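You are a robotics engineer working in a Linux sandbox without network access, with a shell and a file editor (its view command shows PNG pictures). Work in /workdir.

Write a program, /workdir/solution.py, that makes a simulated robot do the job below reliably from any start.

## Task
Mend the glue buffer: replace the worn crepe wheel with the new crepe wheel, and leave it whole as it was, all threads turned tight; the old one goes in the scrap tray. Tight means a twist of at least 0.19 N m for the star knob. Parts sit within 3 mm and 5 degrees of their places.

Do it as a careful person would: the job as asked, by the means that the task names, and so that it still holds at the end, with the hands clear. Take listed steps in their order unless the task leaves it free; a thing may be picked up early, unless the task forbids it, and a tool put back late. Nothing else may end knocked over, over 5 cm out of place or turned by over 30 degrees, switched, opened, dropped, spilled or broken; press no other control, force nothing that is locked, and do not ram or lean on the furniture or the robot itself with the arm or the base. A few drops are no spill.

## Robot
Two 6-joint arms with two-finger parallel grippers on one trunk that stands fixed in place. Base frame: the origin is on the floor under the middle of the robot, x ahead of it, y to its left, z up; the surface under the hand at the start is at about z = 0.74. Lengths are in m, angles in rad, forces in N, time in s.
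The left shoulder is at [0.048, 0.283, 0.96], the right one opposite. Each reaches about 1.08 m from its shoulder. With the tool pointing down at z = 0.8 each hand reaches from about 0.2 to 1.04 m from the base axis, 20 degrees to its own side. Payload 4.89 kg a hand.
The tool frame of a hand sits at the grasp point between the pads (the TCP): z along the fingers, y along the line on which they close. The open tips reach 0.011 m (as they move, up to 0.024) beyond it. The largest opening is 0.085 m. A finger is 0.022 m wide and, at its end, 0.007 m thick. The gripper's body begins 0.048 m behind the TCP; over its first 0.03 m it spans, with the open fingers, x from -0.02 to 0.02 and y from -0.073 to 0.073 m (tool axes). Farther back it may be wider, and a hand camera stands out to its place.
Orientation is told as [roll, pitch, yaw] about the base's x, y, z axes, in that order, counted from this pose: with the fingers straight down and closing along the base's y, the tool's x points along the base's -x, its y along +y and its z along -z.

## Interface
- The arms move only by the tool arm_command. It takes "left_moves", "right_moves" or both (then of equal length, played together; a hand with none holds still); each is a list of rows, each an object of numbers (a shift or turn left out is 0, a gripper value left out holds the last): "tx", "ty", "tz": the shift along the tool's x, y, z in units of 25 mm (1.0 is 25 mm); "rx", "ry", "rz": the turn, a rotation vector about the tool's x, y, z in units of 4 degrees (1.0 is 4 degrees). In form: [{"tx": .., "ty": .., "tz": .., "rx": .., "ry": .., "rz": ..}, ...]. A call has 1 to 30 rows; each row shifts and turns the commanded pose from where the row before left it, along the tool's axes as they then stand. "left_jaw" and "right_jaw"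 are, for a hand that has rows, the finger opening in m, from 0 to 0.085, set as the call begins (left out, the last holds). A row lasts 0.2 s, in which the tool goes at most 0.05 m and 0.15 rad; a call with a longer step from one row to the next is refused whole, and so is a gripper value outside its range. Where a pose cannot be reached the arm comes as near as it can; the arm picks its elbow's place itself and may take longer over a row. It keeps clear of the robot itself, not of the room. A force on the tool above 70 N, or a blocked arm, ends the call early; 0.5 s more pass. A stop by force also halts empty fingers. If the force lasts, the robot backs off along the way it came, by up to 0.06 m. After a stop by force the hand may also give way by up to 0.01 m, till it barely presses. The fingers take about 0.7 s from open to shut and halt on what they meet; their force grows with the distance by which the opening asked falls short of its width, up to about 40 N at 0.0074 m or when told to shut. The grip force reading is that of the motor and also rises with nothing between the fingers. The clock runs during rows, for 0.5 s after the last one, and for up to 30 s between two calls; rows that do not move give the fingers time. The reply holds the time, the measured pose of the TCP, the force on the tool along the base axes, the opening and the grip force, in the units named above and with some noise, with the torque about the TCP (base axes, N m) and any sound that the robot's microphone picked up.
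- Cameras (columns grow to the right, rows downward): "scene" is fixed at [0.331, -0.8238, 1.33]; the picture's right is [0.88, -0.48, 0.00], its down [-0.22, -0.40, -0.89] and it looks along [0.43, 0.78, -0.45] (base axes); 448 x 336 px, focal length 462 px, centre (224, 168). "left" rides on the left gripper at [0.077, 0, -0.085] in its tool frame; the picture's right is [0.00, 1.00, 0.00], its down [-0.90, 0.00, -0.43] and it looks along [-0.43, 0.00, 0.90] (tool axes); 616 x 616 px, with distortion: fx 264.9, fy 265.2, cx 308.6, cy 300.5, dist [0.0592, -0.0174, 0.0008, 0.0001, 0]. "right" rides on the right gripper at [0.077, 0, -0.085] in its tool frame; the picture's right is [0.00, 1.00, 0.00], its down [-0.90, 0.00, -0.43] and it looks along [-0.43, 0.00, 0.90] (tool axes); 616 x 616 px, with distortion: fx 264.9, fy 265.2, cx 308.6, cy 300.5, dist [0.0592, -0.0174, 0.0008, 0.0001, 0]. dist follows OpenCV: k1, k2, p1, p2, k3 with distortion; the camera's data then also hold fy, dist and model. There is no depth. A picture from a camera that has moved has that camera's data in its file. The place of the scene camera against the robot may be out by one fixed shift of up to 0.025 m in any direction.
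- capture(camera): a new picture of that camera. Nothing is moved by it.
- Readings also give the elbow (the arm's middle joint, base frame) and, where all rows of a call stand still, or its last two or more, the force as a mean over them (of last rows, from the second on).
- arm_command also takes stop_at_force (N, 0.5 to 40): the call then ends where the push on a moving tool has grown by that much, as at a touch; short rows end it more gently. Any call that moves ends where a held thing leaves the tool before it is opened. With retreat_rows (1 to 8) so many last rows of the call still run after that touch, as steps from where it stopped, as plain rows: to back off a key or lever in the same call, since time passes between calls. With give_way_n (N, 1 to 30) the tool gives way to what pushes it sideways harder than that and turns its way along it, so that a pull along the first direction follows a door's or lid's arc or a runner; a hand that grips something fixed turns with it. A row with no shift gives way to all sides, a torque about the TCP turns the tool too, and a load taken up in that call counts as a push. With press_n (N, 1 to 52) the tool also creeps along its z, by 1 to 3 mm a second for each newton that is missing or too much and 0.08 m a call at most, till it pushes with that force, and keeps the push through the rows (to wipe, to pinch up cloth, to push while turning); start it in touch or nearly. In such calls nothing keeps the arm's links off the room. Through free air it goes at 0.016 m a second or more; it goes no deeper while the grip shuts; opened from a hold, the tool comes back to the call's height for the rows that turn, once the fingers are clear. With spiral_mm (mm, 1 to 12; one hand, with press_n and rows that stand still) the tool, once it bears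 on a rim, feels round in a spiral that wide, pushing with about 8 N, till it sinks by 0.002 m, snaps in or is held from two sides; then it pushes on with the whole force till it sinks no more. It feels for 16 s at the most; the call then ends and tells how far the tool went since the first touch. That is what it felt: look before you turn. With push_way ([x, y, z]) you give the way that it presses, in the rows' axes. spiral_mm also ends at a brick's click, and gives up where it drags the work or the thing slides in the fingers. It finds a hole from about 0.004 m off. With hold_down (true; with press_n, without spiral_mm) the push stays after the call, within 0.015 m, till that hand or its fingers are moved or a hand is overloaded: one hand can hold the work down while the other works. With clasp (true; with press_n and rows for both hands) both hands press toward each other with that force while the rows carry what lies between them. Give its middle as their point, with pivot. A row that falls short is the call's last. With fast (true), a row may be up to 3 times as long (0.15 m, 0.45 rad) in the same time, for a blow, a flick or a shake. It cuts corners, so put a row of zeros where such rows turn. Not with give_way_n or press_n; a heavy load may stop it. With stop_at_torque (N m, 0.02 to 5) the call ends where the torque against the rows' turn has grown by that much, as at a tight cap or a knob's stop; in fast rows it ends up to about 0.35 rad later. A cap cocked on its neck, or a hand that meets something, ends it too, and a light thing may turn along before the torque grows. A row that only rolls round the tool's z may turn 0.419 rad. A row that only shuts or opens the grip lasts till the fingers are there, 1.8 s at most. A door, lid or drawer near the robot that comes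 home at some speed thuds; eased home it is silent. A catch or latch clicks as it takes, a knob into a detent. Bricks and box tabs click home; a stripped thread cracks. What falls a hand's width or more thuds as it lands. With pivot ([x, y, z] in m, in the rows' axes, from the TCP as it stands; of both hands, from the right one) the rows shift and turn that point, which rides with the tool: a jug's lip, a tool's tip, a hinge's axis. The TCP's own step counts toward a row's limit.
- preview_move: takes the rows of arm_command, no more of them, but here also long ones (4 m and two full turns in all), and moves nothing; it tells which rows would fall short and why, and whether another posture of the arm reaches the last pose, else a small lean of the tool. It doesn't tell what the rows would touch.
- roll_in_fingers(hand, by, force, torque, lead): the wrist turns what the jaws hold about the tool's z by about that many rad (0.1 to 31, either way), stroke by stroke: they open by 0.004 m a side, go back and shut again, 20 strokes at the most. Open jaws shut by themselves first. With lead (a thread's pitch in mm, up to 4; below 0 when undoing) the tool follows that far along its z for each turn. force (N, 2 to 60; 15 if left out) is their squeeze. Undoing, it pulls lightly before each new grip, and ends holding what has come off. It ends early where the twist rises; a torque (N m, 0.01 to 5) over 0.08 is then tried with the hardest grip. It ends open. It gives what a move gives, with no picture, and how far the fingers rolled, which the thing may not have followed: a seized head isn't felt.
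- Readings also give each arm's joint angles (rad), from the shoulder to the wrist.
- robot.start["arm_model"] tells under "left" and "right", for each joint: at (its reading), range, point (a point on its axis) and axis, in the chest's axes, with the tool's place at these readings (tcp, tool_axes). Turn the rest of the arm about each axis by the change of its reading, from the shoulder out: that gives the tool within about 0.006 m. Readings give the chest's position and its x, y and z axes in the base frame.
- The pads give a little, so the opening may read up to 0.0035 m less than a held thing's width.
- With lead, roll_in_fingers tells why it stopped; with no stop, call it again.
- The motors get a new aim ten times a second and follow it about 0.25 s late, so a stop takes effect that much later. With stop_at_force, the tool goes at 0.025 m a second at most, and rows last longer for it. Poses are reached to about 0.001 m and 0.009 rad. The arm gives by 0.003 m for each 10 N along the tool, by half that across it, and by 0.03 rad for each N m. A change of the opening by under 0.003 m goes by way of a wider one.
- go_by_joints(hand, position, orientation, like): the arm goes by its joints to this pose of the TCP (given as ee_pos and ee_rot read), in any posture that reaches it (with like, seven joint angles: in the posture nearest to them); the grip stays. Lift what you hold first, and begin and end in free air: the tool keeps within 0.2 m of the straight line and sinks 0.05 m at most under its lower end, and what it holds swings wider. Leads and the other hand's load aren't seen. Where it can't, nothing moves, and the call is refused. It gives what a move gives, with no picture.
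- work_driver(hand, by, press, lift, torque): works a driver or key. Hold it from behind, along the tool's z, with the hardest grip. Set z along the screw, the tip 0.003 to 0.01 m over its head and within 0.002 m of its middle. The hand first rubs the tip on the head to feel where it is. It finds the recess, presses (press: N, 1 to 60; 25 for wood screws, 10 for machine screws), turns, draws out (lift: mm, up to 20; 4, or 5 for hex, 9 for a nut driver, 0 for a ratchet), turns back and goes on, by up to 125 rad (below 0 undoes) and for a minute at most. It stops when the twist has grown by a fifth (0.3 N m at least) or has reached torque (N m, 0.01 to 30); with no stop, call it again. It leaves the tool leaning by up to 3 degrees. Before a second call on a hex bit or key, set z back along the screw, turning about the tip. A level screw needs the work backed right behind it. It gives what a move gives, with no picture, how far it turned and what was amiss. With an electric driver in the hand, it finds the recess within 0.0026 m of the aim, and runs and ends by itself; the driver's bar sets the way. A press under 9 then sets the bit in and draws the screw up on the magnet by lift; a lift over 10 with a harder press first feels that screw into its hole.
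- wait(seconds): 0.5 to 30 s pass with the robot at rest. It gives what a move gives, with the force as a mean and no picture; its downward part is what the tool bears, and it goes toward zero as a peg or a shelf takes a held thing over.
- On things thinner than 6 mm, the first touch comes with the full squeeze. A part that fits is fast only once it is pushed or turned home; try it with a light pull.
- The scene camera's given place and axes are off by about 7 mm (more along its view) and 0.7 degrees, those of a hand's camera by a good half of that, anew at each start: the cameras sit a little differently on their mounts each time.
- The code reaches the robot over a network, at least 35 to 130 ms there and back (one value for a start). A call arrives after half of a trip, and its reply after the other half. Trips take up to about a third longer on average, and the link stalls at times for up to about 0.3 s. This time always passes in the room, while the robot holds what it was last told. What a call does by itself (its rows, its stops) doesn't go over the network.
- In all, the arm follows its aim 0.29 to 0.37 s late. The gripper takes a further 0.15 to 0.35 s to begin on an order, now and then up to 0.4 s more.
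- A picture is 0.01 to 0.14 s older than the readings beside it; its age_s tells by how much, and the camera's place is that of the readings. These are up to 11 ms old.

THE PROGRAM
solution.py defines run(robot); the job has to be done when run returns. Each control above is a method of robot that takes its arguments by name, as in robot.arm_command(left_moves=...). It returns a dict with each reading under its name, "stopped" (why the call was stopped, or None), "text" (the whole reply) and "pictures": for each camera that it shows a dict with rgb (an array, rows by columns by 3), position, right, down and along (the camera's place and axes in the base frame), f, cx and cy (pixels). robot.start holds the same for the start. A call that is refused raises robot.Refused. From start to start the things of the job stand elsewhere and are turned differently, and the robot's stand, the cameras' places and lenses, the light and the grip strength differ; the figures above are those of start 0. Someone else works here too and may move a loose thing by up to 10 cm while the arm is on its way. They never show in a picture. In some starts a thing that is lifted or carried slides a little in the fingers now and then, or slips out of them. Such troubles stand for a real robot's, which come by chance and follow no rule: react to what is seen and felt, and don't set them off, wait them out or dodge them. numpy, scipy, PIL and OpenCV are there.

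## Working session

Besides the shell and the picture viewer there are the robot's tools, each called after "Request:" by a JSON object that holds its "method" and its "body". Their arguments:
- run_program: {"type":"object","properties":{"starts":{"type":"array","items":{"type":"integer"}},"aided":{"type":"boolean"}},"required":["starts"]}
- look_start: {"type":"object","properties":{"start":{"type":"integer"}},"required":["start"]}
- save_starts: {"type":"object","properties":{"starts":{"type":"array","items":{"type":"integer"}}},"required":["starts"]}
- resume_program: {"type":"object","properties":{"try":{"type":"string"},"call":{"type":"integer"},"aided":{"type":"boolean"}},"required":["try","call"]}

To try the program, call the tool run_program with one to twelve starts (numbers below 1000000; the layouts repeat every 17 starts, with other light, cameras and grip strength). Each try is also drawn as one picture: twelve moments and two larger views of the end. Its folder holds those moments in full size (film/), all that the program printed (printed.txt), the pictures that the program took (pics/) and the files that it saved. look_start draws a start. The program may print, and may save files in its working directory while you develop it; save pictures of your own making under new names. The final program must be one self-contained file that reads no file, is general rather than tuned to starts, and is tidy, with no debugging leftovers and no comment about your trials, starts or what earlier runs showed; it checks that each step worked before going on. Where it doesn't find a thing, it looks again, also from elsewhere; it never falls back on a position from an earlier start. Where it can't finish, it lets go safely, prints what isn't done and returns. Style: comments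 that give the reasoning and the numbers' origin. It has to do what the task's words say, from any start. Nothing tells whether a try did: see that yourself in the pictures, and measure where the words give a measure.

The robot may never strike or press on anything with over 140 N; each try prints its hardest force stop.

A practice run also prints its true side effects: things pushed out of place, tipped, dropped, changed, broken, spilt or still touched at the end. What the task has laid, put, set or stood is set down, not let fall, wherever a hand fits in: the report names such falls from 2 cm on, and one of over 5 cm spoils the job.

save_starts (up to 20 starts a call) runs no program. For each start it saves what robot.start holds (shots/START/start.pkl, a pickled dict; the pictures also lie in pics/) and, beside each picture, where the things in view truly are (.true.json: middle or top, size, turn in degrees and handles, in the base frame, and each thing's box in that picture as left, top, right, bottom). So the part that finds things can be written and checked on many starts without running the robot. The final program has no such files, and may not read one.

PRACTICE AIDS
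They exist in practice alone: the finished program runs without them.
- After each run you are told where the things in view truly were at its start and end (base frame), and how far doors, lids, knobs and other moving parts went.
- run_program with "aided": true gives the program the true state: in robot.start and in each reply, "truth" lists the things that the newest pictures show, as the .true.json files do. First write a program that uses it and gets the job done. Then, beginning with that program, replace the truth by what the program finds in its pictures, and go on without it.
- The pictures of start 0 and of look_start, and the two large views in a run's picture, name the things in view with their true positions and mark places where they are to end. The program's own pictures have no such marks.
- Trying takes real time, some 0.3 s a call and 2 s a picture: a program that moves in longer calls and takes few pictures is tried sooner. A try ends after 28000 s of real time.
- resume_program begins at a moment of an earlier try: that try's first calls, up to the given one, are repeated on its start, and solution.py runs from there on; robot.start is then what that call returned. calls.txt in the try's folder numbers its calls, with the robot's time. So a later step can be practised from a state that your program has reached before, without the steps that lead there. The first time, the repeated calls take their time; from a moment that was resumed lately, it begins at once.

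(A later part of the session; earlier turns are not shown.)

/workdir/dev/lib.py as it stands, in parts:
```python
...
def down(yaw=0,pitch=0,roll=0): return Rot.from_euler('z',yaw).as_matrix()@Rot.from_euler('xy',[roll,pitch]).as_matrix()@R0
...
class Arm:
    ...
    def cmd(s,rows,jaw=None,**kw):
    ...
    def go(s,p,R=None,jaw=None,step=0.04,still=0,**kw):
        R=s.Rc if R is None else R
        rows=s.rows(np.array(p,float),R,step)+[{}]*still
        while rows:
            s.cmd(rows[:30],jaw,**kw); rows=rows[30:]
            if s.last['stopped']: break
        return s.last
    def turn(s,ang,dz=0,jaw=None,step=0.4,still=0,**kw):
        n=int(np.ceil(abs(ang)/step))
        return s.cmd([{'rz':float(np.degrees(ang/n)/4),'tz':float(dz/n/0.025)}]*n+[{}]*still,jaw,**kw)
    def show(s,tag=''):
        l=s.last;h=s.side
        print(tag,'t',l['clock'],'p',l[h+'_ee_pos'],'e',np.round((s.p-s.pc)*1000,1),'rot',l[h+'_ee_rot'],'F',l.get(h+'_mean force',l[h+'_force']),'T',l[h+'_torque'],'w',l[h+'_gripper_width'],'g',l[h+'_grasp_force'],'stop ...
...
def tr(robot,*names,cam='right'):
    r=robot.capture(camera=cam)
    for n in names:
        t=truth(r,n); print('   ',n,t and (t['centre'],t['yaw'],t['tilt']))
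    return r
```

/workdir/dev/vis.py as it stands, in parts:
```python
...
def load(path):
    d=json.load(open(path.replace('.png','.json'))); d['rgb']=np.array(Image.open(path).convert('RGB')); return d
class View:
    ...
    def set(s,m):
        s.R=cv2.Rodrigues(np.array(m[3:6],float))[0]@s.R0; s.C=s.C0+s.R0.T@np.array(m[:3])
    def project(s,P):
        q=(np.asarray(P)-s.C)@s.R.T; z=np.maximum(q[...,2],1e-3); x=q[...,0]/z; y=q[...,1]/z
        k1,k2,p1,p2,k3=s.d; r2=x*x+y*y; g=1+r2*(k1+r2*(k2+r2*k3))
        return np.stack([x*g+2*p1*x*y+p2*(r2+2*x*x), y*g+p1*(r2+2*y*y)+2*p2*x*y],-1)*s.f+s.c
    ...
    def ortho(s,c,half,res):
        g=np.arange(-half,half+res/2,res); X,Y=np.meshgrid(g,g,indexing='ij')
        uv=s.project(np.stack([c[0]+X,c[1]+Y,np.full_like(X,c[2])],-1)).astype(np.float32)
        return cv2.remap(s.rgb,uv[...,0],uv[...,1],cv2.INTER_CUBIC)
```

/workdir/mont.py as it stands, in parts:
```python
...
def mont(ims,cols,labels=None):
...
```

Request:
{"method": "resume_program", "body": {"try": "007_start0", "call": 172, "aided": true}}

```text
start 0: the program ran to its end; ended at 375 s after 70 calls; force stops 11, the hardest at 129 N; side effects: none; picture: runs/008_start0/film.png
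truly, at the start (base frame, m): new crepe wheel middle [0.657, -0.291, 0.76], turned -157.0 degrees; steel flange middle [0.7, -0.05, 0.886], turned -90.0 degrees; star knob middle [0.7, -0.05, 0.904], turned -90.0 degrees; worn crepe wheel middle [0.7, -0.05, 0.86], turned -90.0 degrees; scrap tray top [0.73, 0.222, 0.744], turned -53.0 degrees; scrap tray middle [0.73, 0.222, 0.757], turned -53.0 degrees
truly, at the end (base frame, m): new crepe wheel middle [0.7, -0.05, 0.86], turned 177.0 degrees; steel flange middle [0.505, -0.067, 0.746], turned -100.0 degrees; star knob middle [0.55, -0.15, 0.752], turned 11.0 degrees; worn crepe wheel middle [0.52, 0.08, 0.76], turned -90.0 degrees; scrap tray top [0.73, 0.222, 0.744], turned -53.0 degrees; scrap tray middle [0.73, 0.222, 0.757], turned -53.0 degrees; felt wheel middle [0.73, -0.42, 0.76], turned -80.0 degrees; leaflet middle [0.944, -0.297, 0.873], turned -93.0 degrees
.5611, -0.0668, 0.7749] e [ 0.5  0.6 -0.7] rot [0.089, 0.1, -2.395] F [-0.6, 0.0, -0.2] T [-0.01, 0.01, 0.02] w 0.0001 g 30.2 stop None {'stops so far': '11, the hardest at 129 N'}
    star knob ([0.55, -0.15, 0.752], 11.0, 0)
step t 363.7 p [0.5611, -0.0668, 0.7749] e [ 0.5  0.6 -0.7] rot [0.084, 0.098, -2.424] F [0.4, 0.1, 0.1] T [0.01, 0.0, 0.02] w 0.0001 g 30.3 stop None {'stops so far': '11, the hardest at 129 N'}
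step t 364.8 p [0.561, -0.0668, 0.7759] e [0.4 0.6 0.3] rot [0.084, 0.098, -2.451] F [0.5, -0.6, -0.2] T [-0.03, -0.02, 0.0] w 0.0001 g 30.3 stop None {'stops so far': '11, the hardest at 129 N'}
step t 365.9 p [0.5608, -0.0668, 0.7757] e [0.2 0.6 0.1] rot [0.082, 0.103, -2.485] F [-0.7, -0.2, 0.2] T [-0.01, 0.01, -0.04] w 0.0001 g 30.8 stop None {'stops so far': '11, the hardest at 129 N'}
step t 367.1 p [0.5613, -0.0675, 0.775] e [ 0.7 -0.1 -0.6] rot [0.075, 0.105, -2.515] F [-0.1, 0.8, 1.0] T [0.01, 0.0, 0.01] w 0.0001 g 29.9 stop None {'stops so far': '11, the hardest at 129 N'}
step t 368.2 p [0.5613, -0.0676, 0.7749] e [ 0.7 -0.2 -0.7] rot [0.075, 0.105, -2.541] F [1.3, -0.1, 0.0] T [-0.02, 0.0, 0.0] w 0.0001 g 29.6 stop None {'stops so far': '11, the hardest at 129 N'}
step t 369.3 p [0.5601, -0.0671, 0.7749] e [-0.5  0.3 -0.7] rot [0.073, 0.108, -2.574] F [1.1, -0.2, 0.6] T [0.02, 0.01, -0.01] w 0.0001 g 30.0 stop None {'stops so far': '11, the hardest at 129 N'}
    star knob ([0.55, -0.15, 0.752], 11.0, 0)
step t 370.5 p [0.5601, -0.0669, 0.7739] e [-0.5  0.5 -1.7] rot [0.066, 0.112, -2.606] F [-0.3, 0.2, -0.6] T [0.01, 0.01, -0.02] w 0.0001 g 30.5 stop None {'stops so far': '11, the hardest at 129 N'}
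step t 371.7 p [0.5602, -0.0669, 0.774] e [-0.4  0.5 -1.6] rot [0.061, 0.119, -2.637] F [0.5, -0.1, 0.4] T [0.0, -0.01, -0.04] w 0.0001 g 30.2 stop None {'stops so far': '11, the hardest at 129 N'}
step t 373.0 p [0.5623, -0.0696, 0.7747] e [ 1.7 -2.2 -0.9] rot [0.052, 0.115, -2.653] F [0.0, -0.3, 0.3] T [-0.04, -0.03, -0.01] w 0.0001 g 30.2 stop None {'stops so far': '11, the hardest at 129 N'}
step t 374.1 p [0.5623, -0.0696, 0.7747] e [ 1.7 -2.2 -0.9] rot [0.052, 0.115, -2.651] F [-0.5, 0.2, -0.3] T [0.02, -0.01, -0.03] w 0.0001 g 29.7 stop None {'stops so far': '11, the hardest at 129 N'}
step t 375.2 p [0.5624, -0.0708, 0.7746] e [ 1.8 -3.4 -1. ] rot [0.052, 0.115, -2.653] F [0.8, -0.3, -0.6] T [0.0, 0.03, -0.03] w 0.0001 g 29.9 stop None {'stops so far': '11, the hardest at 129 N'}
    star knob ([0.55, -0.15, 0.752], 11.0, 0)
```

```bash
cd /workdir; d=$(ls -d runs/* | tail -1); grep -v '^left\|^chest' $d/printed.txt | cut -c1-330
```

```text
turned t 271.6 p [0.5667, -0.0599, 0.7748] e [ 0.3 -1.3  0.9] rot [0.068, 0.105, -2.635] F [0.2, -0.7, 0.3] T [0.04, -0.03, 0.01] w 0.0001 g 29.0 stop None {'stops so far': '7, the hardest at 129 N'}
    star knob ([0.55, -0.15, 0.752], 11.0, 0)
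grip t 276.3 p [0.5626, -0.062, 0.7754] e [ 0.7  0.4 -0.8] rot [0.133, 0.045, -1.948] F [-1.58, -0.25, -0.19] T [0.02, 0.01, -0.01] w 0.0 g 32.3 stop None {'stops so far': '8, the hardest at 129 N'}
turned t 277.6 p [0.5629, -0.0629, 0.7759] e [ 0.8 -0.5  0.7] rot [0.07, 0.121, -2.637] F [0.3, 0.5, -0.3] T [0.01, -0.02, -0.03] w 0.0 g 32.3 stop None {'stops so far': '8, the hardest at 129 N'}
    star knob ([0.55, -0.15, 0.752], 11.0, 0)
grip t 284.6 p [0.5633, -0.0629, 0.7759] e [ 1.2 -0.5  0.7] rot [-0.07, 0.119, 2.592] F [-0.08, -0.05, 0.02] T [-0.03, 0.01, 0.02] w 0.0003 g 30.2 stop None {'stops so far': '8, the hardest at 129 N'}
turned t 289.5 p [0.5622, -0.0637, 0.7751] e [-0.  -1.3  1. ] rot [0.068, 0.122, -2.637] F [0.3, -1.0, 0.2] T [0.01, 0.03, -0.01] w 0.0003 g 30.5 stop None {'stops so far': '8, the hardest at 129 N'}
    star knob ([0.55, -0.15, 0.752], 11.0, 0)
grip t 296.8 p [0.5632, -0.0635, 0.776] e [ 1.  -1.1  1.9] rot [-0.07, 0.119, 2.592] F [0.05, 0.1, -0.01] T [0.02, -0.03, 0.02] w 0.0002 g 32.1 stop None {'stops so far': '8, the hardest at 129 N'}
turned t 301.8 p [0.5628, -0.0637, 0.7758] e [ 0.4 -1.3  2.7] rot [0.068, 0.12, -2.637] F [0.8, -0.1, 0.6] T [-0.01, -0.02, -0.02] w 0.0002 g 31.9 stop None {'stops so far': '8, the hardest at 129 N'}
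    star knob ([0.55, -0.15, 0.752], 11.0, 0)
grip t 308.4 p [0.5632, -0.0625, 0.7756] e [ 0.8 -0.1  2.5] rot [-0.07, 0.115, 2.588] F [0.0, -0.12, 0.1] T [-0.03, 0.0, 0.03] w 0.0 g 30.8 stop None {'stops so far': '8, the hardest at 129 N'}
turned t 313.4 p [0.5628, -0.0636, 0.7753] e [ 0.3 -1.2  3.2] rot [0.066, 0.12, -2.641] F [-1.4, -0.6, 0.3] T [-0.01, 0.02, -0.02] w 0.0 g 30.1 stop None {'stops so far': '8, the hardest at 129 N'}
    star knob ([0.55, -0.15, 0.752], 11.0, 0)
grip t 319.6 p [0.5625, -0.0634, 0.7753] e [ 0.  -0.2  0. ] rot [-0.121, -0.063, 1.061] F [0.12, 0.02, -0.22] T [0.01, 0.02, -0.01] w 0.0 g 31.8 stop None {'stops so far': '9, the hardest at 129 N'}
turned t 323.6 p [0.5632, -0.0651, 0.7754] e [ 0.6 -1.9  1.1] rot [0.066, 0.121, -2.641] F [0.1, 0.2, -0.3] T [0.01, 0.01, -0.02] w 0.0 g 33.1 stop None {'stops so far': '9, the hardest at 129 N'}
    star knob ([0.55, -0.15, 0.752], 11.0, 0)
grip t 330.6 p [0.5632, -0.0653, 0.7757] e [ 0.6 -2.1  1.4] rot [-0.071, 0.112, 2.588] F [-0.06, -0.02, 0.13] T [0.01, -0.01, -0.01] w 0.0 g 31.9 stop None {'stops so far': '9, the hardest at 129 N'}
turned t 335.6 p [0.5632, -0.065, 0.7756] e [ 0.4 -1.8  2.4] rot [0.063, 0.117, -2.642] F [0.1, -0.6, 0.3] T [-0.02, 0.02, 0.01] w 0.0 g 32.5 stop None {'stops so far': '9, the hardest at 129 N'}
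    star knob ([0.55, -0.15, 0.752], 11.0, 0)
grip t 340.4 p [0.5611, -0.066, 0.7749] e [ 0.  -0.1 -0.3] rot [0.122, 0.057, -2.004] F [-0.58, 0.0, 0.23] T [0.0, 0.01, 0.02] w 0.0002 g 31.7 stop None {'stops so far': '10, the hardest at 129 N'}
turned t 341.7 p [0.562, -0.066, 0.7749] e [ 0.8 -0.1  0.7] rot [0.061, 0.117, -2.644] F [0.4, 0.2, 0.4] T [0.0, 0.0, 0.0] w 0.0002 g 31.9 stop None {'stops so far': '10, the hardest at 129 N'}
    star knob ([0.55, -0.15, 0.752], 11.0, 0)
grip t 346.4 p [0.5607, -0.0674, 0.7753] e [ 0.1  0.  -0.3] rot [0.12, 0.052, -2.002] F [0.14, -0.08, -0.09] T [0.0, 0.02, 0.03] w 0.0001 g 29.8 stop None {'stops so far': '11, the hardest at 129 N'}
still t 347.5 p [0.5607, -0.0674, 0.7753] e [ 0.1  0.  -0.3] rot [0.12, 0.052, -2.002] F [0.03, -0.12, 0.0] T [-0.04, 0.03, 0.01] w 0.0001 g 30.2 stop None {'stops so far': '11, the hardest at 129 N'}
step t 348.6 p [0.5607, -0.0675, 0.7753] e [ 0.1 -0.1 -0.3] rot [0.115, 0.058, -2.033] F [0.1, 0.6, 0.5] T [-0.02, 0.02, 0.04] w 0.0001 g 29.9 stop None {'stops so far': '11, the hardest at 129 N'}
    star knob ([0.55, -0.15, 0.752], 11.0, 0)
step t 349.9 p [0.5607, -0.0674, 0.7753] e [ 0.1  0.  -0.3] rot [0.115, 0.059, -2.063] F [0.6, 0.1, -0.4] T [0.02, 0.01, 0.0] w 0.0001 g 30.0 stop None {'stops so far': '11, the hardest at 129 N'}
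step t 351.0 p [0.5606, -0.0675, 0.7753] e [ 0.  -0.1 -0.3] rot [0.11, 0.065, -2.094] F [-0.2, 0.1, 0.0] T [0.0, 0.0, -0.02] w 0.0001 g 30.0 stop None {'stops so far': '11, the hardest at 129 N'}
step t 352.1 p [0.5608, -0.0671, 0.7747] e [ 0.2  0.3 -0.9] rot [0.11, 0.064, -2.126] F [0.5, 0.0, 0.0] T [-0.01, 0.03, -0.04] w 0.0001 g 29.7 stop None {'stops so far': '11, the hardest at 129 N'}
step t 353.3 p [0.5607, -0.0671, 0.7748] e [ 0.1  0.3 -0.8] rot [0.11, 0.073, -2.152] F [0.4, -0.1, -1.1] T [0.02, 0.0, -0.01] w 0.0001 g 30.1 stop None {'stops so far': '11, the hardest at 129 N'}
step t 354.4 p [0.5608, -0.0672, 0.7747] e [ 0.2  0.2 -0.9] rot [0.101, 0.073, -2.187] F [0.7, 0.2, 1.0] T [0.01, 0.03, -0.01] w 0.0001 g 29.9 stop None {'stops so far': '11, the hardest at 129 N'}
step t 355.6 p [0.561, -0.0666, 0.7748] e [ 0.4  0.8 -0.8] rot [0.099, 0.078, -2.217] F [-0.3, 0.3, 0.3] T [0.03, 0.02, 0.01] w 0.0001 g 30.4 stop None {'stops so far': '11, the hardest at 129 N'}
    star knob ([0.55, -0.15, 0.752], 11.0, 0)
step t 356.8 p [0.5609, -0.0665, 0.7749] e [ 0.3  0.9 -0.7] rot [0.1, 0.079, -2.243] F [0.0, 0.3, 0.4] T [0.01, -0.01, -0.02] w 0.0001 g 30.0 stop None {'stops so far': '11, the hardest at 129 N'}
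step t 357.9 p [0.5614, -0.0669, 0.7748] e [ 0.8  0.5 -0.8] rot [0.1, 0.084, -2.278] F [0.1, 0.2, 0.0] T [0.01, 0.01, -0.01] w 0.0001 g 30.2 stop None {'stops so far': '11, the hardest at 129 N'}
step t 359.0 p [0.5613, -0.0669, 0.7749] e [ 0.7  0.5 -0.7] rot [0.098, 0.092, -2.304] F [0.6, 0.2, 0.8] T [0.02, 0.01, 0.0] w 0.0001 g 30.0 stop None {'stops so far': '11, the hardest at 129 N'}
step t 360.2 p [0.5612, -0.0669, 0.7749] e [ 0.6  0.5 -0.7] rot [0.091, 0.091, -2.335] F [0.6, 0.4, 0.5] T [-0.01, -0.01, 0.0] w 0.0001 g 30.6 stop None {'stops so far': '11, the hardest at 129 N'}
step t 361.3 p [0.5611, -0.0668, 0.7749] e [ 0.5  0.6 -0.7] rot [0.092, 0.09, -2.361] F [-0.3, 0.7, 0.6] T [0.01, 0.02, 0.03] w 0.0001 g 29.8 stop None {'stops so far': '11, the hardest at 129 N'}
step t 362.4 p [0.5611, -0.0668, 0.7749] e [ 0.5  0.6 -0.7] rot [0.089, 0.1, -2.395] F [-0.6, 0.0, -0.2] T [-0.01, 0.01, 0.02] w 0.0001 g 30.2 stop None {'stops so far': '11, the hardest at 129 N'}
    star knob ([0.55, -0.15, 0.752], 11.0, 0)
step t 363.7 p [0.5611, -0.0668, 0.7749] e [ 0.5  0.6 -0.7] rot [0.084, 0.098, -2.424] F [0.4, 0.1, 0.1] T [0.01, 0.0, 0.02] w 0.0001 g 30.3 stop None {'stops so far': '11, the hardest at 129 N'}
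step t 364.8 p [0.561, -0.0668, 0.7759] e [0.4 0.6 0.3] rot [0.084, 0.098, -2.451] F [0.5, -0.6, -0.2] T [-0.03, -0.02, 0.0] w 0.0001 g 30.3 stop None {'stops so far': '11, the hardest at 129 N'}
step t 365.9 p [0.5608, -0.0668, 0.7757] e [0.2 0.6 0.1] rot [0.082, 0.103, -2.485] F [-0.7, -0.2, 0.2] T [-0.01, 0.01, -0.04] w 0.0001 g 30.8 stop None {'stops so far': '11, the hardest at 129 N'}
step t 367.1 p [0.5613, -0.0675, 0.775] e [ 0.7 -0.1 -0.6] rot [0.075, 0.105, -2.515] F [-0.1, 0.8, 1.0] T [0.01, 0.0, 0.01] w 0.0001 g 29.9 stop None {'stops so far': '11, the hardest at 129 N'}
step t 368.2 p [0.5613, -0.0676, 0.7749] e [ 0.7 -0.2 -0.7] rot [0.075, 0.105, -2.541] F [1.3, -0.1, 0.0] T [-0.02, 0.0, 0.0] w 0.0001 g 29.6 stop None {'stops so far': '11, the hardest at 129 N'}
step t 369.3 p [0.5601, -0.0671, 0.7749] e [-0.5  0.3 -0.7] rot [0.073, 0.108, -2.574] F [1.1, -0.2, 0.6] T [0.02, 0.01, -0.01] w 0.0001 g 30.0 stop None {'stops so far': '11, the hardest at 129 N'}
    star knob ([0.55, -0.15, 0.752], 11.0, 0)
step t 370.5 p [0.5601, -0.0669, 0.7739] e [-0.5  0.5 -1.7] rot [0.066, 0.112, -2.606] F [-0.3, 0.2, -0.6] T [0.01, 0.01, -0.02] w 0.0001 g 30.5 stop None {'stops so far': '11, the hardest at 129 N'}
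step t 371.7 p [0.5602, -0.0669, 0.774] e [-0.4  0.5 -1.6] rot [0.061, 0.119, -2.637] F [0.5, -0.1, 0.4] T [0.0, -0.01, -0.04] w 0.0001 g 30.2 stop None {'stops so far': '11, the hardest at 129 N'}
step t 373.0 p [0.5623, -0.0696, 0.7747] e [ 1.7 -2.2 -0.9] rot [0.052, 0.115, -2.653] F [0.0, -0.3, 0.3] T [-0.04, -0.03, -0.01] w 0.0001 g 30.2 stop None {'stops so far': '11, the hardest at 129 N'}
step t 374.1 p [0.5623, -0.0696, 0.7747] e [ 1.7 -2.2 -0.9] rot [0.052, 0.115, -2.651] F [-0.5, 0.2, -0.3] T [0.02, -0.01, -0.03] w 0.0001 g 29.7 stop None {'stops so far': '11, the hardest at 129 N'}
step t 375.2 p [0.5624, -0.0708, 0.7746] e [ 1.8 -3.4 -1. ] rot [0.052, 0.115, -2.653] F [0.8, -0.3, -0.6] T [0.0, 0.03, -0.03] w 0.0001 g 29.9 stop None {'stops so far': '11, the hardest at 129 N'}
    star knob ([0.55, -0.15, 0.752], 11.0, 0)
```

```bash
cd /workdir; paste <(sed -n '93,135p' runs/007_start0/calls.txt) <(sed -n '93,135p' runs/008_start0/calls.txt); ls runs/008_start0/film
```

```text
93 165.5 s arm_command	93 165.5 s arm_command
94 165.6 s capture	94 165.6 s capture
95 167.5 s arm_command	95 167.5 s arm_command
96 169.6 s arm_command	96 169.6 s arm_command
97 171.2 s arm_command	97 171.2 s arm_command
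98 172.3 s arm_command	98 172.3 s arm_command
99 173.4 s arm_command	99 173.4 s arm_command
100 175.7 s arm_command	100 175.5 s arm_command
101 177.4 s arm_command	101 177.2 s arm_command
102 179.8 s arm_command	102 179.5 s arm_command
103 179.8 s capture	103 179.6 s capture
104 180.8 s arm_command	104 180.6 s arm_command
105 181.9 s arm_command	105 181.7 s arm_command
106 183.1 s arm_command	106 182.8 s arm_command
107 184.2 s arm_command	107 183.9 s arm_command
108 185.3 s arm_command	108 185.1 s arm_command
109 186.5 s arm_command	109 186.2 s arm_command
110 187.6 s arm_command	110 187.3 s arm_command
111 190.7 s arm_command	111 188.9 s arm_command
112 190.8 s capture	112 189.0 s capture
113 199.0 s arm_command	113 200.0 s arm_command
114 199.1 s capture	114 200.0 s capture
115 200.7 s arm_command	115 201.6 s arm_command
116 200.7 s capture	116 201.6 s capture
117 201.9 s arm_command	117 202.8 s arm_command
118 203.4 s arm_command	118 204.3 s arm_command
119 204.9 s arm_command	119 205.9 s arm_command
120 206.1 s arm_command	120 207.0 s arm_command
121 207.2 s arm_command	121 208.1 s arm_command
122 208.3 s arm_command	122 209.3 s arm_command
123 209.5 s arm_command	123 210.4 s arm_command
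124 211.7 s arm_command	124 212.7 s arm_command
125 213.4 s arm_command	125 213.8 s arm_command
126 215.2 s arm_command	126 215.0 s arm_command
127 215.2 s capture	127 215.1 s capture
128 216.4 s arm_command	128 216.2 s arm_command
129 217.5 s arm_command	129 217.4 s arm_command
130 218.7 s arm_command	130 218.5 s arm_command
131 219.8 s arm_command	131 219.6 s arm_command
132 220.9 s arm_command	132 220.8 s arm_command
133 224.6 s arm_command	133 221.9 s arm_command
134 224.7 s capture	134 222.0 s capture
135 226.0 s arm_command	135 223.7 s arm_command
00_166s.png
01_175s.png
02_200s.png
03_213s.png
04_225s.png
05_250s.png
06_263s.png
07_295s.png
08_313s.png
09_331s.png
10_367s.png
11_375s.png
```

View /workdir/runs/008_start0/film.png

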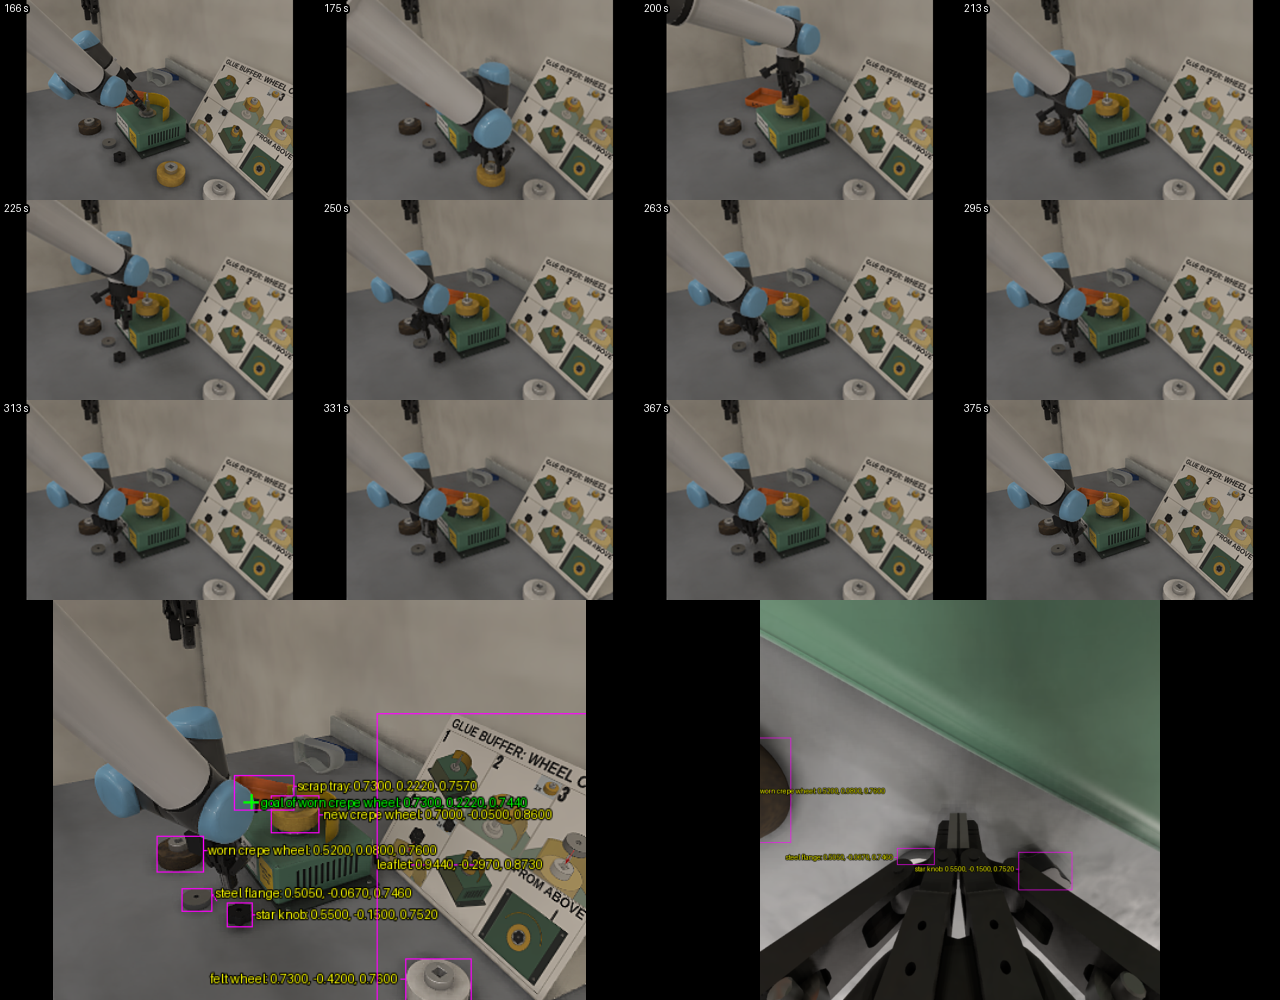

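```bash
cd /workdir; cat > dev/explore7.py <<'E'
def run(robot):
    A=Arm(robot,'right')
    A.go([0.7,-0.05,0.97],down(0),jaw=0.052);A.go([0.7,-0.05,0.922],still=1)
    A.cmd([{}],jaw=0.0);A.show('grip')
    for j in range(8):
        A.turn(-0.04,still=1);A.show('undo')
    A.turn(-1.5,-0.0003);A.show();tr(robot,'star knob')
    A.turn(2.5,0.0004,stop_at_torque=0.12,step=0.25);A.show('turned');print(A.last['text'].split('\n')[-1]);tr(robot,'star knob')
    A.cmd([{},{}]);A.show('still')
    A.turn(-1.5,-0.0003);A.show();tr(robot,'star knob')
    A.turn(1.3,0.0003);A.show();tr(robot,'star knob')
    for j in range(36):
        A.turn(0.03,still=1);A.show('step')
        if j%6==0: tr(robot,'star knob')
    tr(robot,'star knob')
E
cat dev/lib.py dev/explore7.py > solution.py
```

```text
(no output)
```

Request:
{"method": "run_program", "body": {"starts": [0], "aided": true}}

```text
start 0: the program ran to its end; ended at 65 s after 63 calls; force stops 0; side effects: buffer knob is still touched; picture: runs/009_start0/film.png
truly, at the start (base frame, m): new crepe wheel middle [0.657, -0.291, 0.76], turned -157.0 degrees; steel flange middle [0.7, -0.05, 0.886], turned -90.0 degrees; star knob middle [0.7, -0.05, 0.904], turned -90.0 degrees; worn crepe wheel middle [0.7, -0.05, 0.86], turned -90.0 degrees; scrap tray top [0.73, 0.222, 0.744], turned -53.0 degrees; scrap tray middle [0.73, 0.222, 0.757], turned -53.0 degrees
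truly, at the end (base frame, m): new crepe wheel middle [0.657, -0.291, 0.76], turned -157.0 degrees; steel flange middle [0.7, -0.05, 0.886], turned -90.0 degrees; star knob middle [0.7, -0.05, 0.904], turned -90.0 degrees; worn crepe wheel middle [0.7, -0.05, 0.86], turned -90.0 degrees; scrap tray top [0.73, 0.222, 0.744], turned -53.0 degrees; scrap tray middle [0.73, 0.222, 0.757], turned -53.0 degrees; leaflet middle [0.944, -0.297, 0.873], turned -93.0 degrees; felt wheel middle [0.73, -0.42, 0.76], turned -80.0 degrees
] T [-0.05, -0.09, 0.36] w 0.0375 g 39.5 stop None 
step t 48.9 p [0.7009, -0.0501, 0.9222] e [ 0.1 -0.2  0.2] rot [-0.002, 0.0, -0.163] F [-1.2, -2.9, -0.4] T [0.03, -0.01, 0.32] w 0.0375 g 39.4 stop None 
step t 50.0 p [0.7011, -0.0501, 0.9222] e [ 0.3 -0.2  0.2] rot [0.0, -0.004, -0.188] F [1.4, -5.8, 0.7] T [0.03, -0.06, 0.31] w 0.0373 g 39.1 stop None 
step t 51.1 p [0.7012, -0.0503, 0.9224] e [ 0.4 -0.4  0.4] rot [0.002, -0.004, -0.22] F [0.3, -4.2, 0.3] T [-0.19, -0.01, 0.26] w 0.0373 g 40.3 stop None 
step t 52.3 p [0.7013, -0.0504, 0.9225] e [ 0.5 -0.5  0.5] rot [0.0, 0.003, -0.25] F [0.1, -4.8, 0.1] T [-0.09, -0.01, 0.24] w 0.0369 g 39.9 stop None 
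    star knob ([0.7, -0.05, 0.904], -90.0, 0)
step t 53.5 p [0.7013, -0.0504, 0.9225] e [ 0.5 -0.5  0.5] rot [0.002, 0.0, -0.286] F [0.4, -5.1, -0.1] T [0.0, -0.04, 0.17] w 0.0364 g 40.2 stop None 
step t 54.6 p [0.7009, -0.0503, 0.9226] e [ 0.1 -0.4  0.6] rot [-0.002, -0.002, -0.319] F [1.9, -5.4, -1.8] T [-0.06, -0.02, -0.01] w 0.0359 g 40.2 stop None 
step t 55.7 p [0.7007, -0.0503, 0.9226] e [-0.1 -0.4  0.6] rot [0.0, 0.0, -0.351] F [0.3, -4.3, 0.3] T [-0.03, -0.01, 0.03] w 0.0356 g 40.0 stop None 
step t 56.9 p [0.7009, -0.0503, 0.9226] e [ 0.1 -0.4  0.6] rot [0.0, 0.001, -0.367] F [-1.6, -4.9, 0.5] T [-0.02, 0.03, 0.39] w 0.0356 g 40.2 stop None 
step t 58.0 p [0.7007, -0.0504, 0.9227] e [-0.1 -0.5  0.7] rot [0.002, -0.002, -0.389] F [1.0, -5.4, -1.5] T [-0.15, 0.0, 0.76] w 0.035 g 39.4 stop None 
step t 59.1 p [0.7005, -0.0506, 0.9225] e [-0.3 -0.7  0.5] rot [0.0, -0.003, -0.409] F [0.2, -5.1, -2.4] T [-0.06, -0.01, 1.09] w 0.035 g 40.3 stop None 
    star knob ([0.7, -0.05, 0.904], -90.0, 0)
step t 60.3 p [0.7007, -0.0507, 0.9225] e [-0.1 -0.8  0.5] rot [0.0, 0.002, -0.428] F [-0.2, -3.9, -1.5] T [-0.17, 0.13, 1.32] w 0.0356 g 40.0 stop None 
step t 61.5 p [0.7002, -0.0505, 0.9224] e [-0.6 -0.6  0.4] rot [0.0, 0.002, -0.462] F [2.1, -2.2, -2.3] T [-0.03, -0.01, 1.12] w 0.0361 g 39.6 stop None 
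step t 62.6 p [0.7001, -0.0505, 0.9224] e [-0.7 -0.6  0.4] rot [0.002, 0.0, -0.501] F [-1.5, -3.2, -1.8] T [0.04, -0.03, 1.01] w 0.0364 g 39.7 stop None 
step t 64.0 p [0.7004, -0.0506, 0.9223] e [-0.4 -0.7  0.3] rot [0.0, 0.0, -0.525] F [-1.9, -4.0, -1.8] T [-0.01, 0.04, 0.96] w 0.0366 g 40.2 stop None 
step t 65.1 p [0.7008, -0.0509, 0.9223] e [ 0.  -1.   0.3] rot [-0.002, -0.001, -0.56] F [-1.8, -4.3, -2.2] T [-0.05, -0.01, 0.91] w 0.0366 g 40.4 stop None 
    star knob ([0.7, -0.05, 0.904], -90.0, 0)
```

```bash
cd /workdir; d=$(ls -d runs/* | tail -1); grep -v '^left\|^chest' $d/printed.txt | sed 's/ e \[[^]]*\]//' | cut -c1-230
```

```text
grip t 5.4 p [0.701, -0.0503, 0.9221] rot [0.002, 0.0, 0.0] F [1.0, 1.75, 0.28] T [0.01, 0.0, -0.02] w 0.0381 g 39.7 stop None 
undo t 6.6 p [0.701, -0.0502, 0.9221] rot [0.002, 0.0, 0.03] F [-0.1, 0.9, -0.1] T [0.0, -0.03, -0.33] w 0.0381 g 39.7 stop None 
undo t 7.7 p [0.701, -0.0502, 0.9221] rot [0.002, 0.0, 0.07] F [-0.8, 0.7, 0.4] T [0.01, 0.0, -0.32] w 0.0381 g 39.2 stop None 
undo t 8.8 p [0.701, -0.0502, 0.9221] rot [0.002, 0.0, 0.106] F [0.2, 0.4, 0.2] T [0.0, 0.0, -0.35] w 0.0381 g 39.8 stop None 
undo t 10.0 p [0.701, -0.0501, 0.9221] rot [0.002, 0.0, 0.152] F [0.0, -0.1, -0.4] T [0.03, -0.04, -0.32] w 0.0381 g 40.0 stop None 
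undo t 11.1 p [0.701, -0.0501, 0.9221] rot [0.002, 0.0, 0.188] F [3.0, -0.5, -0.3] T [0.09, -0.01, -0.31] w 0.0381 g 39.9 stop None 
undo t 12.2 p [0.701, -0.0501, 0.9221] rot [0.004, 0.0, 0.234] F [0.2, 0.1, 0.1] T [0.0, 0.0, -0.27] w 0.0381 g 39.6 stop None 
undo t 13.4 p [0.701, -0.0501, 0.9221] rot [0.003, -0.002, 0.27] F [2.4, -0.9, -0.5] T [0.0, 0.0, -0.23] w 0.0381 g 39.6 stop None 
undo t 14.5 p [0.701, -0.05, 0.9221] rot [0.006, -0.002, 0.311] F [5.0, 2.3, -0.4] T [-0.01, 0.06, -0.18] w 0.0381 g 40.2 stop None 
 t 16.1 p [0.6999, -0.0493, 0.9222] rot [0.005, -0.002, 1.819] F [-3.1, 1.5, 0.8] T [0.0, 0.07, 0.0] w 0.0381 g 40.0 stop None 
    star knob ([0.7, -0.05, 0.905], 14.0, 0)
turned t 18.3 p [0.7008, -0.0499, 0.922] rot [0.006, -0.002, 0.267] F [1.2, -0.4, 0.8] T [0.03, 0.02, -0.22] w 0.0381 g 40.1 stop stopped in row 9 (right hand): the torque grew by the amount asked; the commanded pose is now the me
stopped in row 9 (right hand): the torque grew by the amount asked; the commanded pose is now the measured one
    star knob ([0.7, -0.05, 0.904], -74.0, 0)
still t 19.5 p [0.7008, -0.0499, 0.922] rot [0.005, -0.002, 0.285] F [0.07, -0.1, 0.04] T [0.03, 0.01, -0.21] w 0.0381 g 40.0 stop None 
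 t 21.0 p [0.6998, -0.0494, 0.9223] rot [0.005, -0.007, 1.791] F [-3.3, 1.6, 0.2] T [-0.11, 0.1, -0.04] w 0.0381 g 39.9 stop None 
    star knob ([0.7, -0.05, 0.905], 13.0, 0)
 t 22.6 p [0.7007, -0.0496, 0.9221] rot [0.005, -0.005, 0.492] F [-1.3, -0.1, 0.4] T [0.03, 0.01, 0.05] w 0.0381 g 40.0 stop None 
    star knob ([0.7, -0.05, 0.904], -62.0, 0)
step t 23.8 p [0.7007, -0.0497, 0.9221] rot [0.005, -0.005, 0.466] F [0.3, 0.2, -2.0] T [0.02, -0.02, 0.04] w 0.0381 g 40.5 stop None 
    star knob ([0.7, -0.05, 0.904], -63.0, 0)
step t 25.0 p [0.7007, -0.0497, 0.9221] rot [0.005, -0.005, 0.433] F [0.1, 0.2, -2.7] T [0.03, 0.02, 0.1] w 0.0381 g 40.0 stop None 
step t 26.1 p [0.7007, -0.0497, 0.922] rot [0.005, -0.005, 0.407] F [-0.5, 0.3, -0.3] T [0.03, 0.0, 0.11] w 0.0381 g 40.0 stop None 
step t 27.3 p [0.7007, -0.0497, 0.922] rot [0.005, -0.005, 0.374] F [-0.8, -0.3, 0.7] T [-0.01, 0.0, 0.11] w 0.0381 g 40.2 stop None 
step t 28.4 p [0.7007, -0.0497, 0.922] rot [0.005, -0.005, 0.343] F [-0.2, -1.6, -0.6] T [0.01, -0.01, 0.18] w 0.0381 g 39.4 stop None 
step t 29.6 p [0.7007, -0.0498, 0.922] rot [0.005, -0.005, 0.314] F [-1.0, -0.1, 0.2] T [-0.02, -0.02, 0.17] w 0.0381 g 40.4 stop None 
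step t 30.7 p [0.7007, -0.0498, 0.922] rot [0.005, -0.005, 0.29] F [0.1, -0.5, -0.5] T [0.04, 0.0, 0.22] w 0.0381 g 40.1 stop None 
    star knob ([0.7, -0.05, 0.904], -73.0, 0)
step t 31.9 p [0.7007, -0.0498, 0.922] rot [0.005, -0.005, 0.26] F [0.4, -0.6, -0.3] T [0.0, 0.0, 0.19] w 0.0381 g 39.8 stop None 
step t 33.0 p [0.7007, -0.0498, 0.922] rot [0.005, -0.005, 0.232] F [-0.3, -0.9, 1.1] T [-0.02, 0.0, 0.23] w 0.0381 g 39.5 stop None 
step t 34.2 p [0.7007, -0.0499, 0.922] rot [0.005, -0.005, 0.201] F [-0.3, 0.1, 0.2] T [-0.02, 0.06, 0.23] w 0.0381 g 39.7 stop None 
step t 35.3 p [0.7007, -0.0499, 0.922] rot [0.005, -0.005, 0.175] F [0.0, -0.5, -1.5] T [0.01, 0.02, 0.28] w 0.0381 g 39.5 stop None 
step t 37.4 p [0.7007, -0.0499, 0.922] rot [0.005, -0.005, 0.14] F [-1.3, -0.7, 0.6] T [-0.02, -0.03, 0.33] w 0.0381 g 40.2 stop None 
step t 38.5 p [0.7007, -0.0499, 0.922] rot [0.005, -0.005, 0.113] F [0.1, 0.2, -3.2] T [0.0, -0.04, 0.34] w 0.0381 g 39.8 stop None 
    star knob ([0.7, -0.05, 0.904], -84.0, 0)
step t 39.7 p [0.7007, -0.05, 0.922] rot [0.005, -0.005, 0.081] F [-0.4, 0.2, -3.0] T [-0.02, -0.01, 0.39] w 0.0381 g 40.2 stop None 
step t 40.8 p [0.7008, -0.05, 0.922] rot [0.005, -0.004, 0.053] F [-0.2, 0.2, -2.9] T [0.0, 0.03, 0.3] w 0.0381 g 39.6 stop None 
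step t 42.0 p [0.7008, -0.0501, 0.922] rot [0.007, -0.004, 0.018] F [-3.1, -2.8, 0.9] T [0.02, 0.0, 0.33] w 0.0381 g 40.4 stop None 
step t 43.1 p [0.7007, -0.0501, 0.922] rot [0.01, -0.004, -0.005] F [-0.3, -1.2, -3.8] T [0.09, -0.04, 0.5] w 0.0381 g 39.7 stop None 
step t 44.2 p [0.7008, -0.05, 0.922] rot [0.004, 0.0, -0.031] F [-0.5, -0.3, -0.4] T [0.05, -0.04, 0.5] w 0.0381 g 39.8 stop None 
step t 45.4 p [0.7009, -0.0501, 0.9221] rot [0.004, 0.0, -0.061] F [0.4, -0.5, 0.1] T [0.0, 0.0, 0.52] w 0.0381 g 39.9 stop None 
    star knob ([0.7, -0.05, 0.904], -90.0, 0)
step t 46.6 p [0.7009, -0.0501, 0.9221] rot [0.002, 0.0, -0.094] F [0.1, -0.4, 0.0] T [0.01, -0.01, 0.48] w 0.0375 g 40.2 stop None 
step t 47.7 p [0.7003, -0.05, 0.9222] rot [0.0, -0.002, -0.127] F [1.0, -1.7, 0.1] T [-0.05, -0.09, 0.36] w 0.0375 g 39.5 stop None 
step t 48.9 p [0.7009, -0.0501, 0.9222] rot [-0.002, 0.0, -0.163] F [-1.2, -2.9, -0.4] T [0.03, -0.01, 0.32] w 0.0375 g 39.4 stop None 
step t 50.0 p [0.7011, -0.0501, 0.9222] rot [0.0, -0.004, -0.188] F [1.4, -5.8, 0.7] T [0.03, -0.06, 0.31] w 0.0373 g 39.1 stop None 
step t 51.1 p [0.7012, -0.0503, 0.9224] rot [0.002, -0.004, -0.22] F [0.3, -4.2, 0.3] T [-0.19, -0.01, 0.26] w 0.0373 g 40.3 stop None 
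step t 52.3 p [0.7013, -0.0504, 0.9225] rot [0.0, 0.003, -0.25] F [0.1, -4.8, 0.1] T [-0.09, -0.01, 0.24] w 0.0369 g 39.9 stop None 
    star knob ([0.7, -0.05, 0.904], -90.0, 0)
step t 53.5 p [0.7013, -0.0504, 0.9225] rot [0.002, 0.0, -0.286] F [0.4, -5.1, -0.1] T [0.0, -0.04, 0.17] w 0.0364 g 40.2 stop None 
step t 54.6 p [0.7009, -0.0503, 0.9226] rot [-0.002, -0.002, -0.319] F [1.9, -5.4, -1.8] T [-0.06, -0.02, -0.01] w 0.0359 g 40.2 stop None 
step t 55.7 p [0.7007, -0.0503, 0.9226] rot [0.0, 0.0, -0.351] F [0.3, -4.3, 0.3] T [-0.03, -0.01, 0.03] w 0.0356 g 40.0 stop None 
step t 56.9 p [0.7009, -0.0503, 0.9226] rot [0.0, 0.001, -0.367] F [-1.6, -4.9, 0.5] T [-0.02, 0.03, 0.39] w 0.0356 g 40.2 stop None 
step t 58.0 p [0.7007, -0.0504, 0.9227] rot [0.002, -0.002, -0.389] F [1.0, -5.4, -1.5] T [-0.15, 0.0, 0.76] w 0.035 g 39.4 stop None 
step t 59.1 p [0.7005, -0.0506, 0.9225] rot [0.0, -0.003, -0.409] F [0.2, -5.1, -2.4] T [-0.06, -0.01, 1.09] w 0.035 g 40.3 stop None 
    star knob ([0.7, -0.05, 0.904], -90.0, 0)
step t 60.3 p [0.7007, -0.0507, 0.9225] rot [0.0, 0.002, -0.428] F [-0.2, -3.9, -1.5] T [-0.17, 0.13, 1.32] w 0.0356 g 40.0 stop None 
step t 61.5 p [0.7002, -0.0505, 0.9224] rot [0.0, 0.002, -0.462] F [2.1, -2.2, -2.3] T [-0.03, -0.01, 1.12] w 0.0361 g 39.6 stop None 
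step t 62.6 p [0.7001, -0.0505, 0.9224] rot [0.002, 0.0, -0.501] F [-1.5, -3.2, -1.8] T [0.04, -0.03, 1.01] w 0.0364 g 39.7 stop None 
step t 64.0 p [0.7004, -0.0506, 0.9223] rot [0.0, 0.0, -0.525] F [-1.9, -4.0, -1.8] T [-0.01, 0.04, 0.96] w 0.0366 g 40.2 stop None 
step t 65.1 p [0.7008, -0.0509, 0.9223] rot [-0.002, -0.001, -0.56] F [-1.8, -4.3, -2.2] T [-0.05, -0.01, 0.91] w 0.0366 g 40.4 stop None 
    star knob ([0.7, -0.05, 0.904], -90.0, 0)
```

```bash
cd /workdir; cat > dev/geo.py <<'E'
import sys; sys.path.insert(0,'dev'); sys.path.insert(0,'.')
from vis import *; from mont import mont
from scipy.optimize import least_squares
from scipy.ndimage import gaussian_filter1d
def circ(c,r,n=90,a0=0,a1=2*np.pi):
    a=np.linspace(a0,a1,n,endpoint=False); N=np.c_[np.cos(a),np.sin(a),0*a]
    return np.array(c)+N*np.reshape(r(a) if callable(r) else r,(-1,1))
def find(v,P,reach):
    uv=v.project(P); t=np.gradient(uv,axis=0); t/=np.linalg.norm(t,axis=1,keepdims=True); n=np.c_[t[:,1],-t[:,0]]
    s=np.arange(-reach-1,reach+1.01,0.25); q=(uv[:,None]+s[None,:,None]*n[:,None]).astype(np.float32)
    pr=cv2.remap(cv2.GaussianBlur(v.rgb.astype(np.float32),(0,0),0.5),q[...,0],q[...,1],cv2.INTER_CUBIC)
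    g=np.linalg.norm(gaussian_filter1d(gaussian_filter1d(pr,1,axis=0),2,axis=1,order=1),axis=2)
    k=g[:,4:-4].argmax(1)+4; i=np.arange(len(k)); a,b,c=g[i,k-1],g[i,k],g[i,k+1]
    d=np.clip(0.5*(a-c)/np.minimum(a-2*b+c,-1e-6),-1,1)
    return uv+n*(s[k]+d*.25)[:,None],n,b
L=lambda f: View(load(f'runs/{f}_right.png'))
S=np.array([0.7,-0.05]); W=np.array([0.657,-0.291])
obs=[] # view, function of x -> points
names=['mx','my','mz','rx','ry','rz','hub_r','fl_r','fh_r','wh_r','wh_z','worn_r','kh_r']
x0=np.array([0,0,0,0,0,0,.019,.024,.0045,.042,.766,.042,.0045])
for f in ['006_start0/pics/089','006_start0/pics/093']: obs.append((L(f),lambda x:circ([*S,.88],x[6])))
for f in ['006_start0/pics/070','006_start0/pics/072']: obs.append((L(f),lambda x:circ([*S,.892],x[7])))
for f in ['002_start0/pics/022','002_start0/pics/024','002_start0/pics/026']:
    obs.append((L(f),lambda x:circ([*W,.78],x[6]))); obs.append((L(f),lambda x:circ([*W,x[10]],x[9],45,-1.3,1.3) ))
obs.append((L('002_start0/pics/022'),lambda x:circ([*W,x[10]],x[9])))
for f in ['002_start0/pics/012','006_start0/pics/089']: obs.append((L(f),lambda x:circ([*S,x[10]+.1],x[11])))
for f in ['002_start0/pics/012','002_start0/pics/010','002_start0/pics/015','004_start0/pics/000'][:3]: obs.append((L(f),lambda x:circ([*S,.916],x[12],24)))
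x=x0.copy(); x[:3]=[-0.002,-0.004,0.002]
for reach in (10,8,5,3,2,2):
    M=[]
    for v,fn in obs: v.set(x[:6]); M.append(find(v,fn(x),reach))
    def res(x):
        o=[]
        for (v,fn),(m,n,b) in zip(obs,M): v.set(x[:6]); o.append(((v.project(fn(x))-m)*n).sum(1))
        return np.concatenate(o)
    r=least_squares(res,x,loss='cauchy',f_scale=reach/6,x_scale=1e-3); x=r.x
print(dict(zip(names,np.round(x*1000,2).tolist())),np.median(abs(r.fun)))
k=0
for (m,n,b) in M: print(np.round(np.median(abs(r.fun[k:k+len(b)])),2),np.round(np.median(b),2),end=' | '); k+=len(b)
np.save('dev/mount0.npy',x[:6])
# side views drawn on the vertical plane through the spindle
ims=[]
for f in ['006_start0/pics/118','002_start0/pics/017']:
    v=L(f); v.set(x[:6]); Z,Y=np.meshgrid(np.arange(0.925,0.815,-0.0002),np.arange(-0.075,0.075,0.0002),indexing='ij')
    uv=v.project(np.stack([0*Z+.7,Y-.05,Z],-1)).astype(np.float32); o=cv2.remap(v.rgb,uv[...,0],uv[...,1],cv2.INTER_CUBIC); o=(255*(o/255.)**.65).astype(np.uint8)
    for z in range(820,925,10): r_=int((925-z)*5); o[r_,::6]=(255,0,255); cv2.putText(o,str(z),(0,r_),0,.4,(255,0,255))
    for y in range(-70,71,10): o[:8,(y+75)*5]=(255,0,255)
    ims.append(o)
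v=L('002_start0/pics/008'); v.set(x[:6])
for z in (0.83,0.885):
    o=v.ortho([.7,-.05,z],.13,.0005)
    for k in range(20,521,40): o[k,::5]=(255,0,255); o[::5,k]=(255,0,255)
    ims.append(o)
Image.fromarray(mont(ims,2)).save('a.png')
E
python3 dev/geo.py
```

```text
{'mx': -5.77, 'my': -3.44, 'mz': 8.19, 'rx': 6.92, 'ry': -39.04, 'rz': -12.05, 'hub_r': 13.08, 'fl_r': 17.18, 'fh_r': -6474880475642715.0, 'wh_r': 36.57, 'wh_z': 762.83, 'worn_r': 38.42, 'kh_r': 11.95} 1.1388770481697104
0.81 9.18 | 1.21 2.66 | 1.33 0.57 | 0.96 1.25 | 1.76 5.86 | 0.95 7.69 | 1.78 1.31 | 0.69 4.16 | 1.5 6.03 | 0.71 4.64 | 1.07 0.45 | 0.96 0.77 | 1.39 0.85 | 0.76 0.27 | 0.93 1.43 | 0.5 2.53 | 
```

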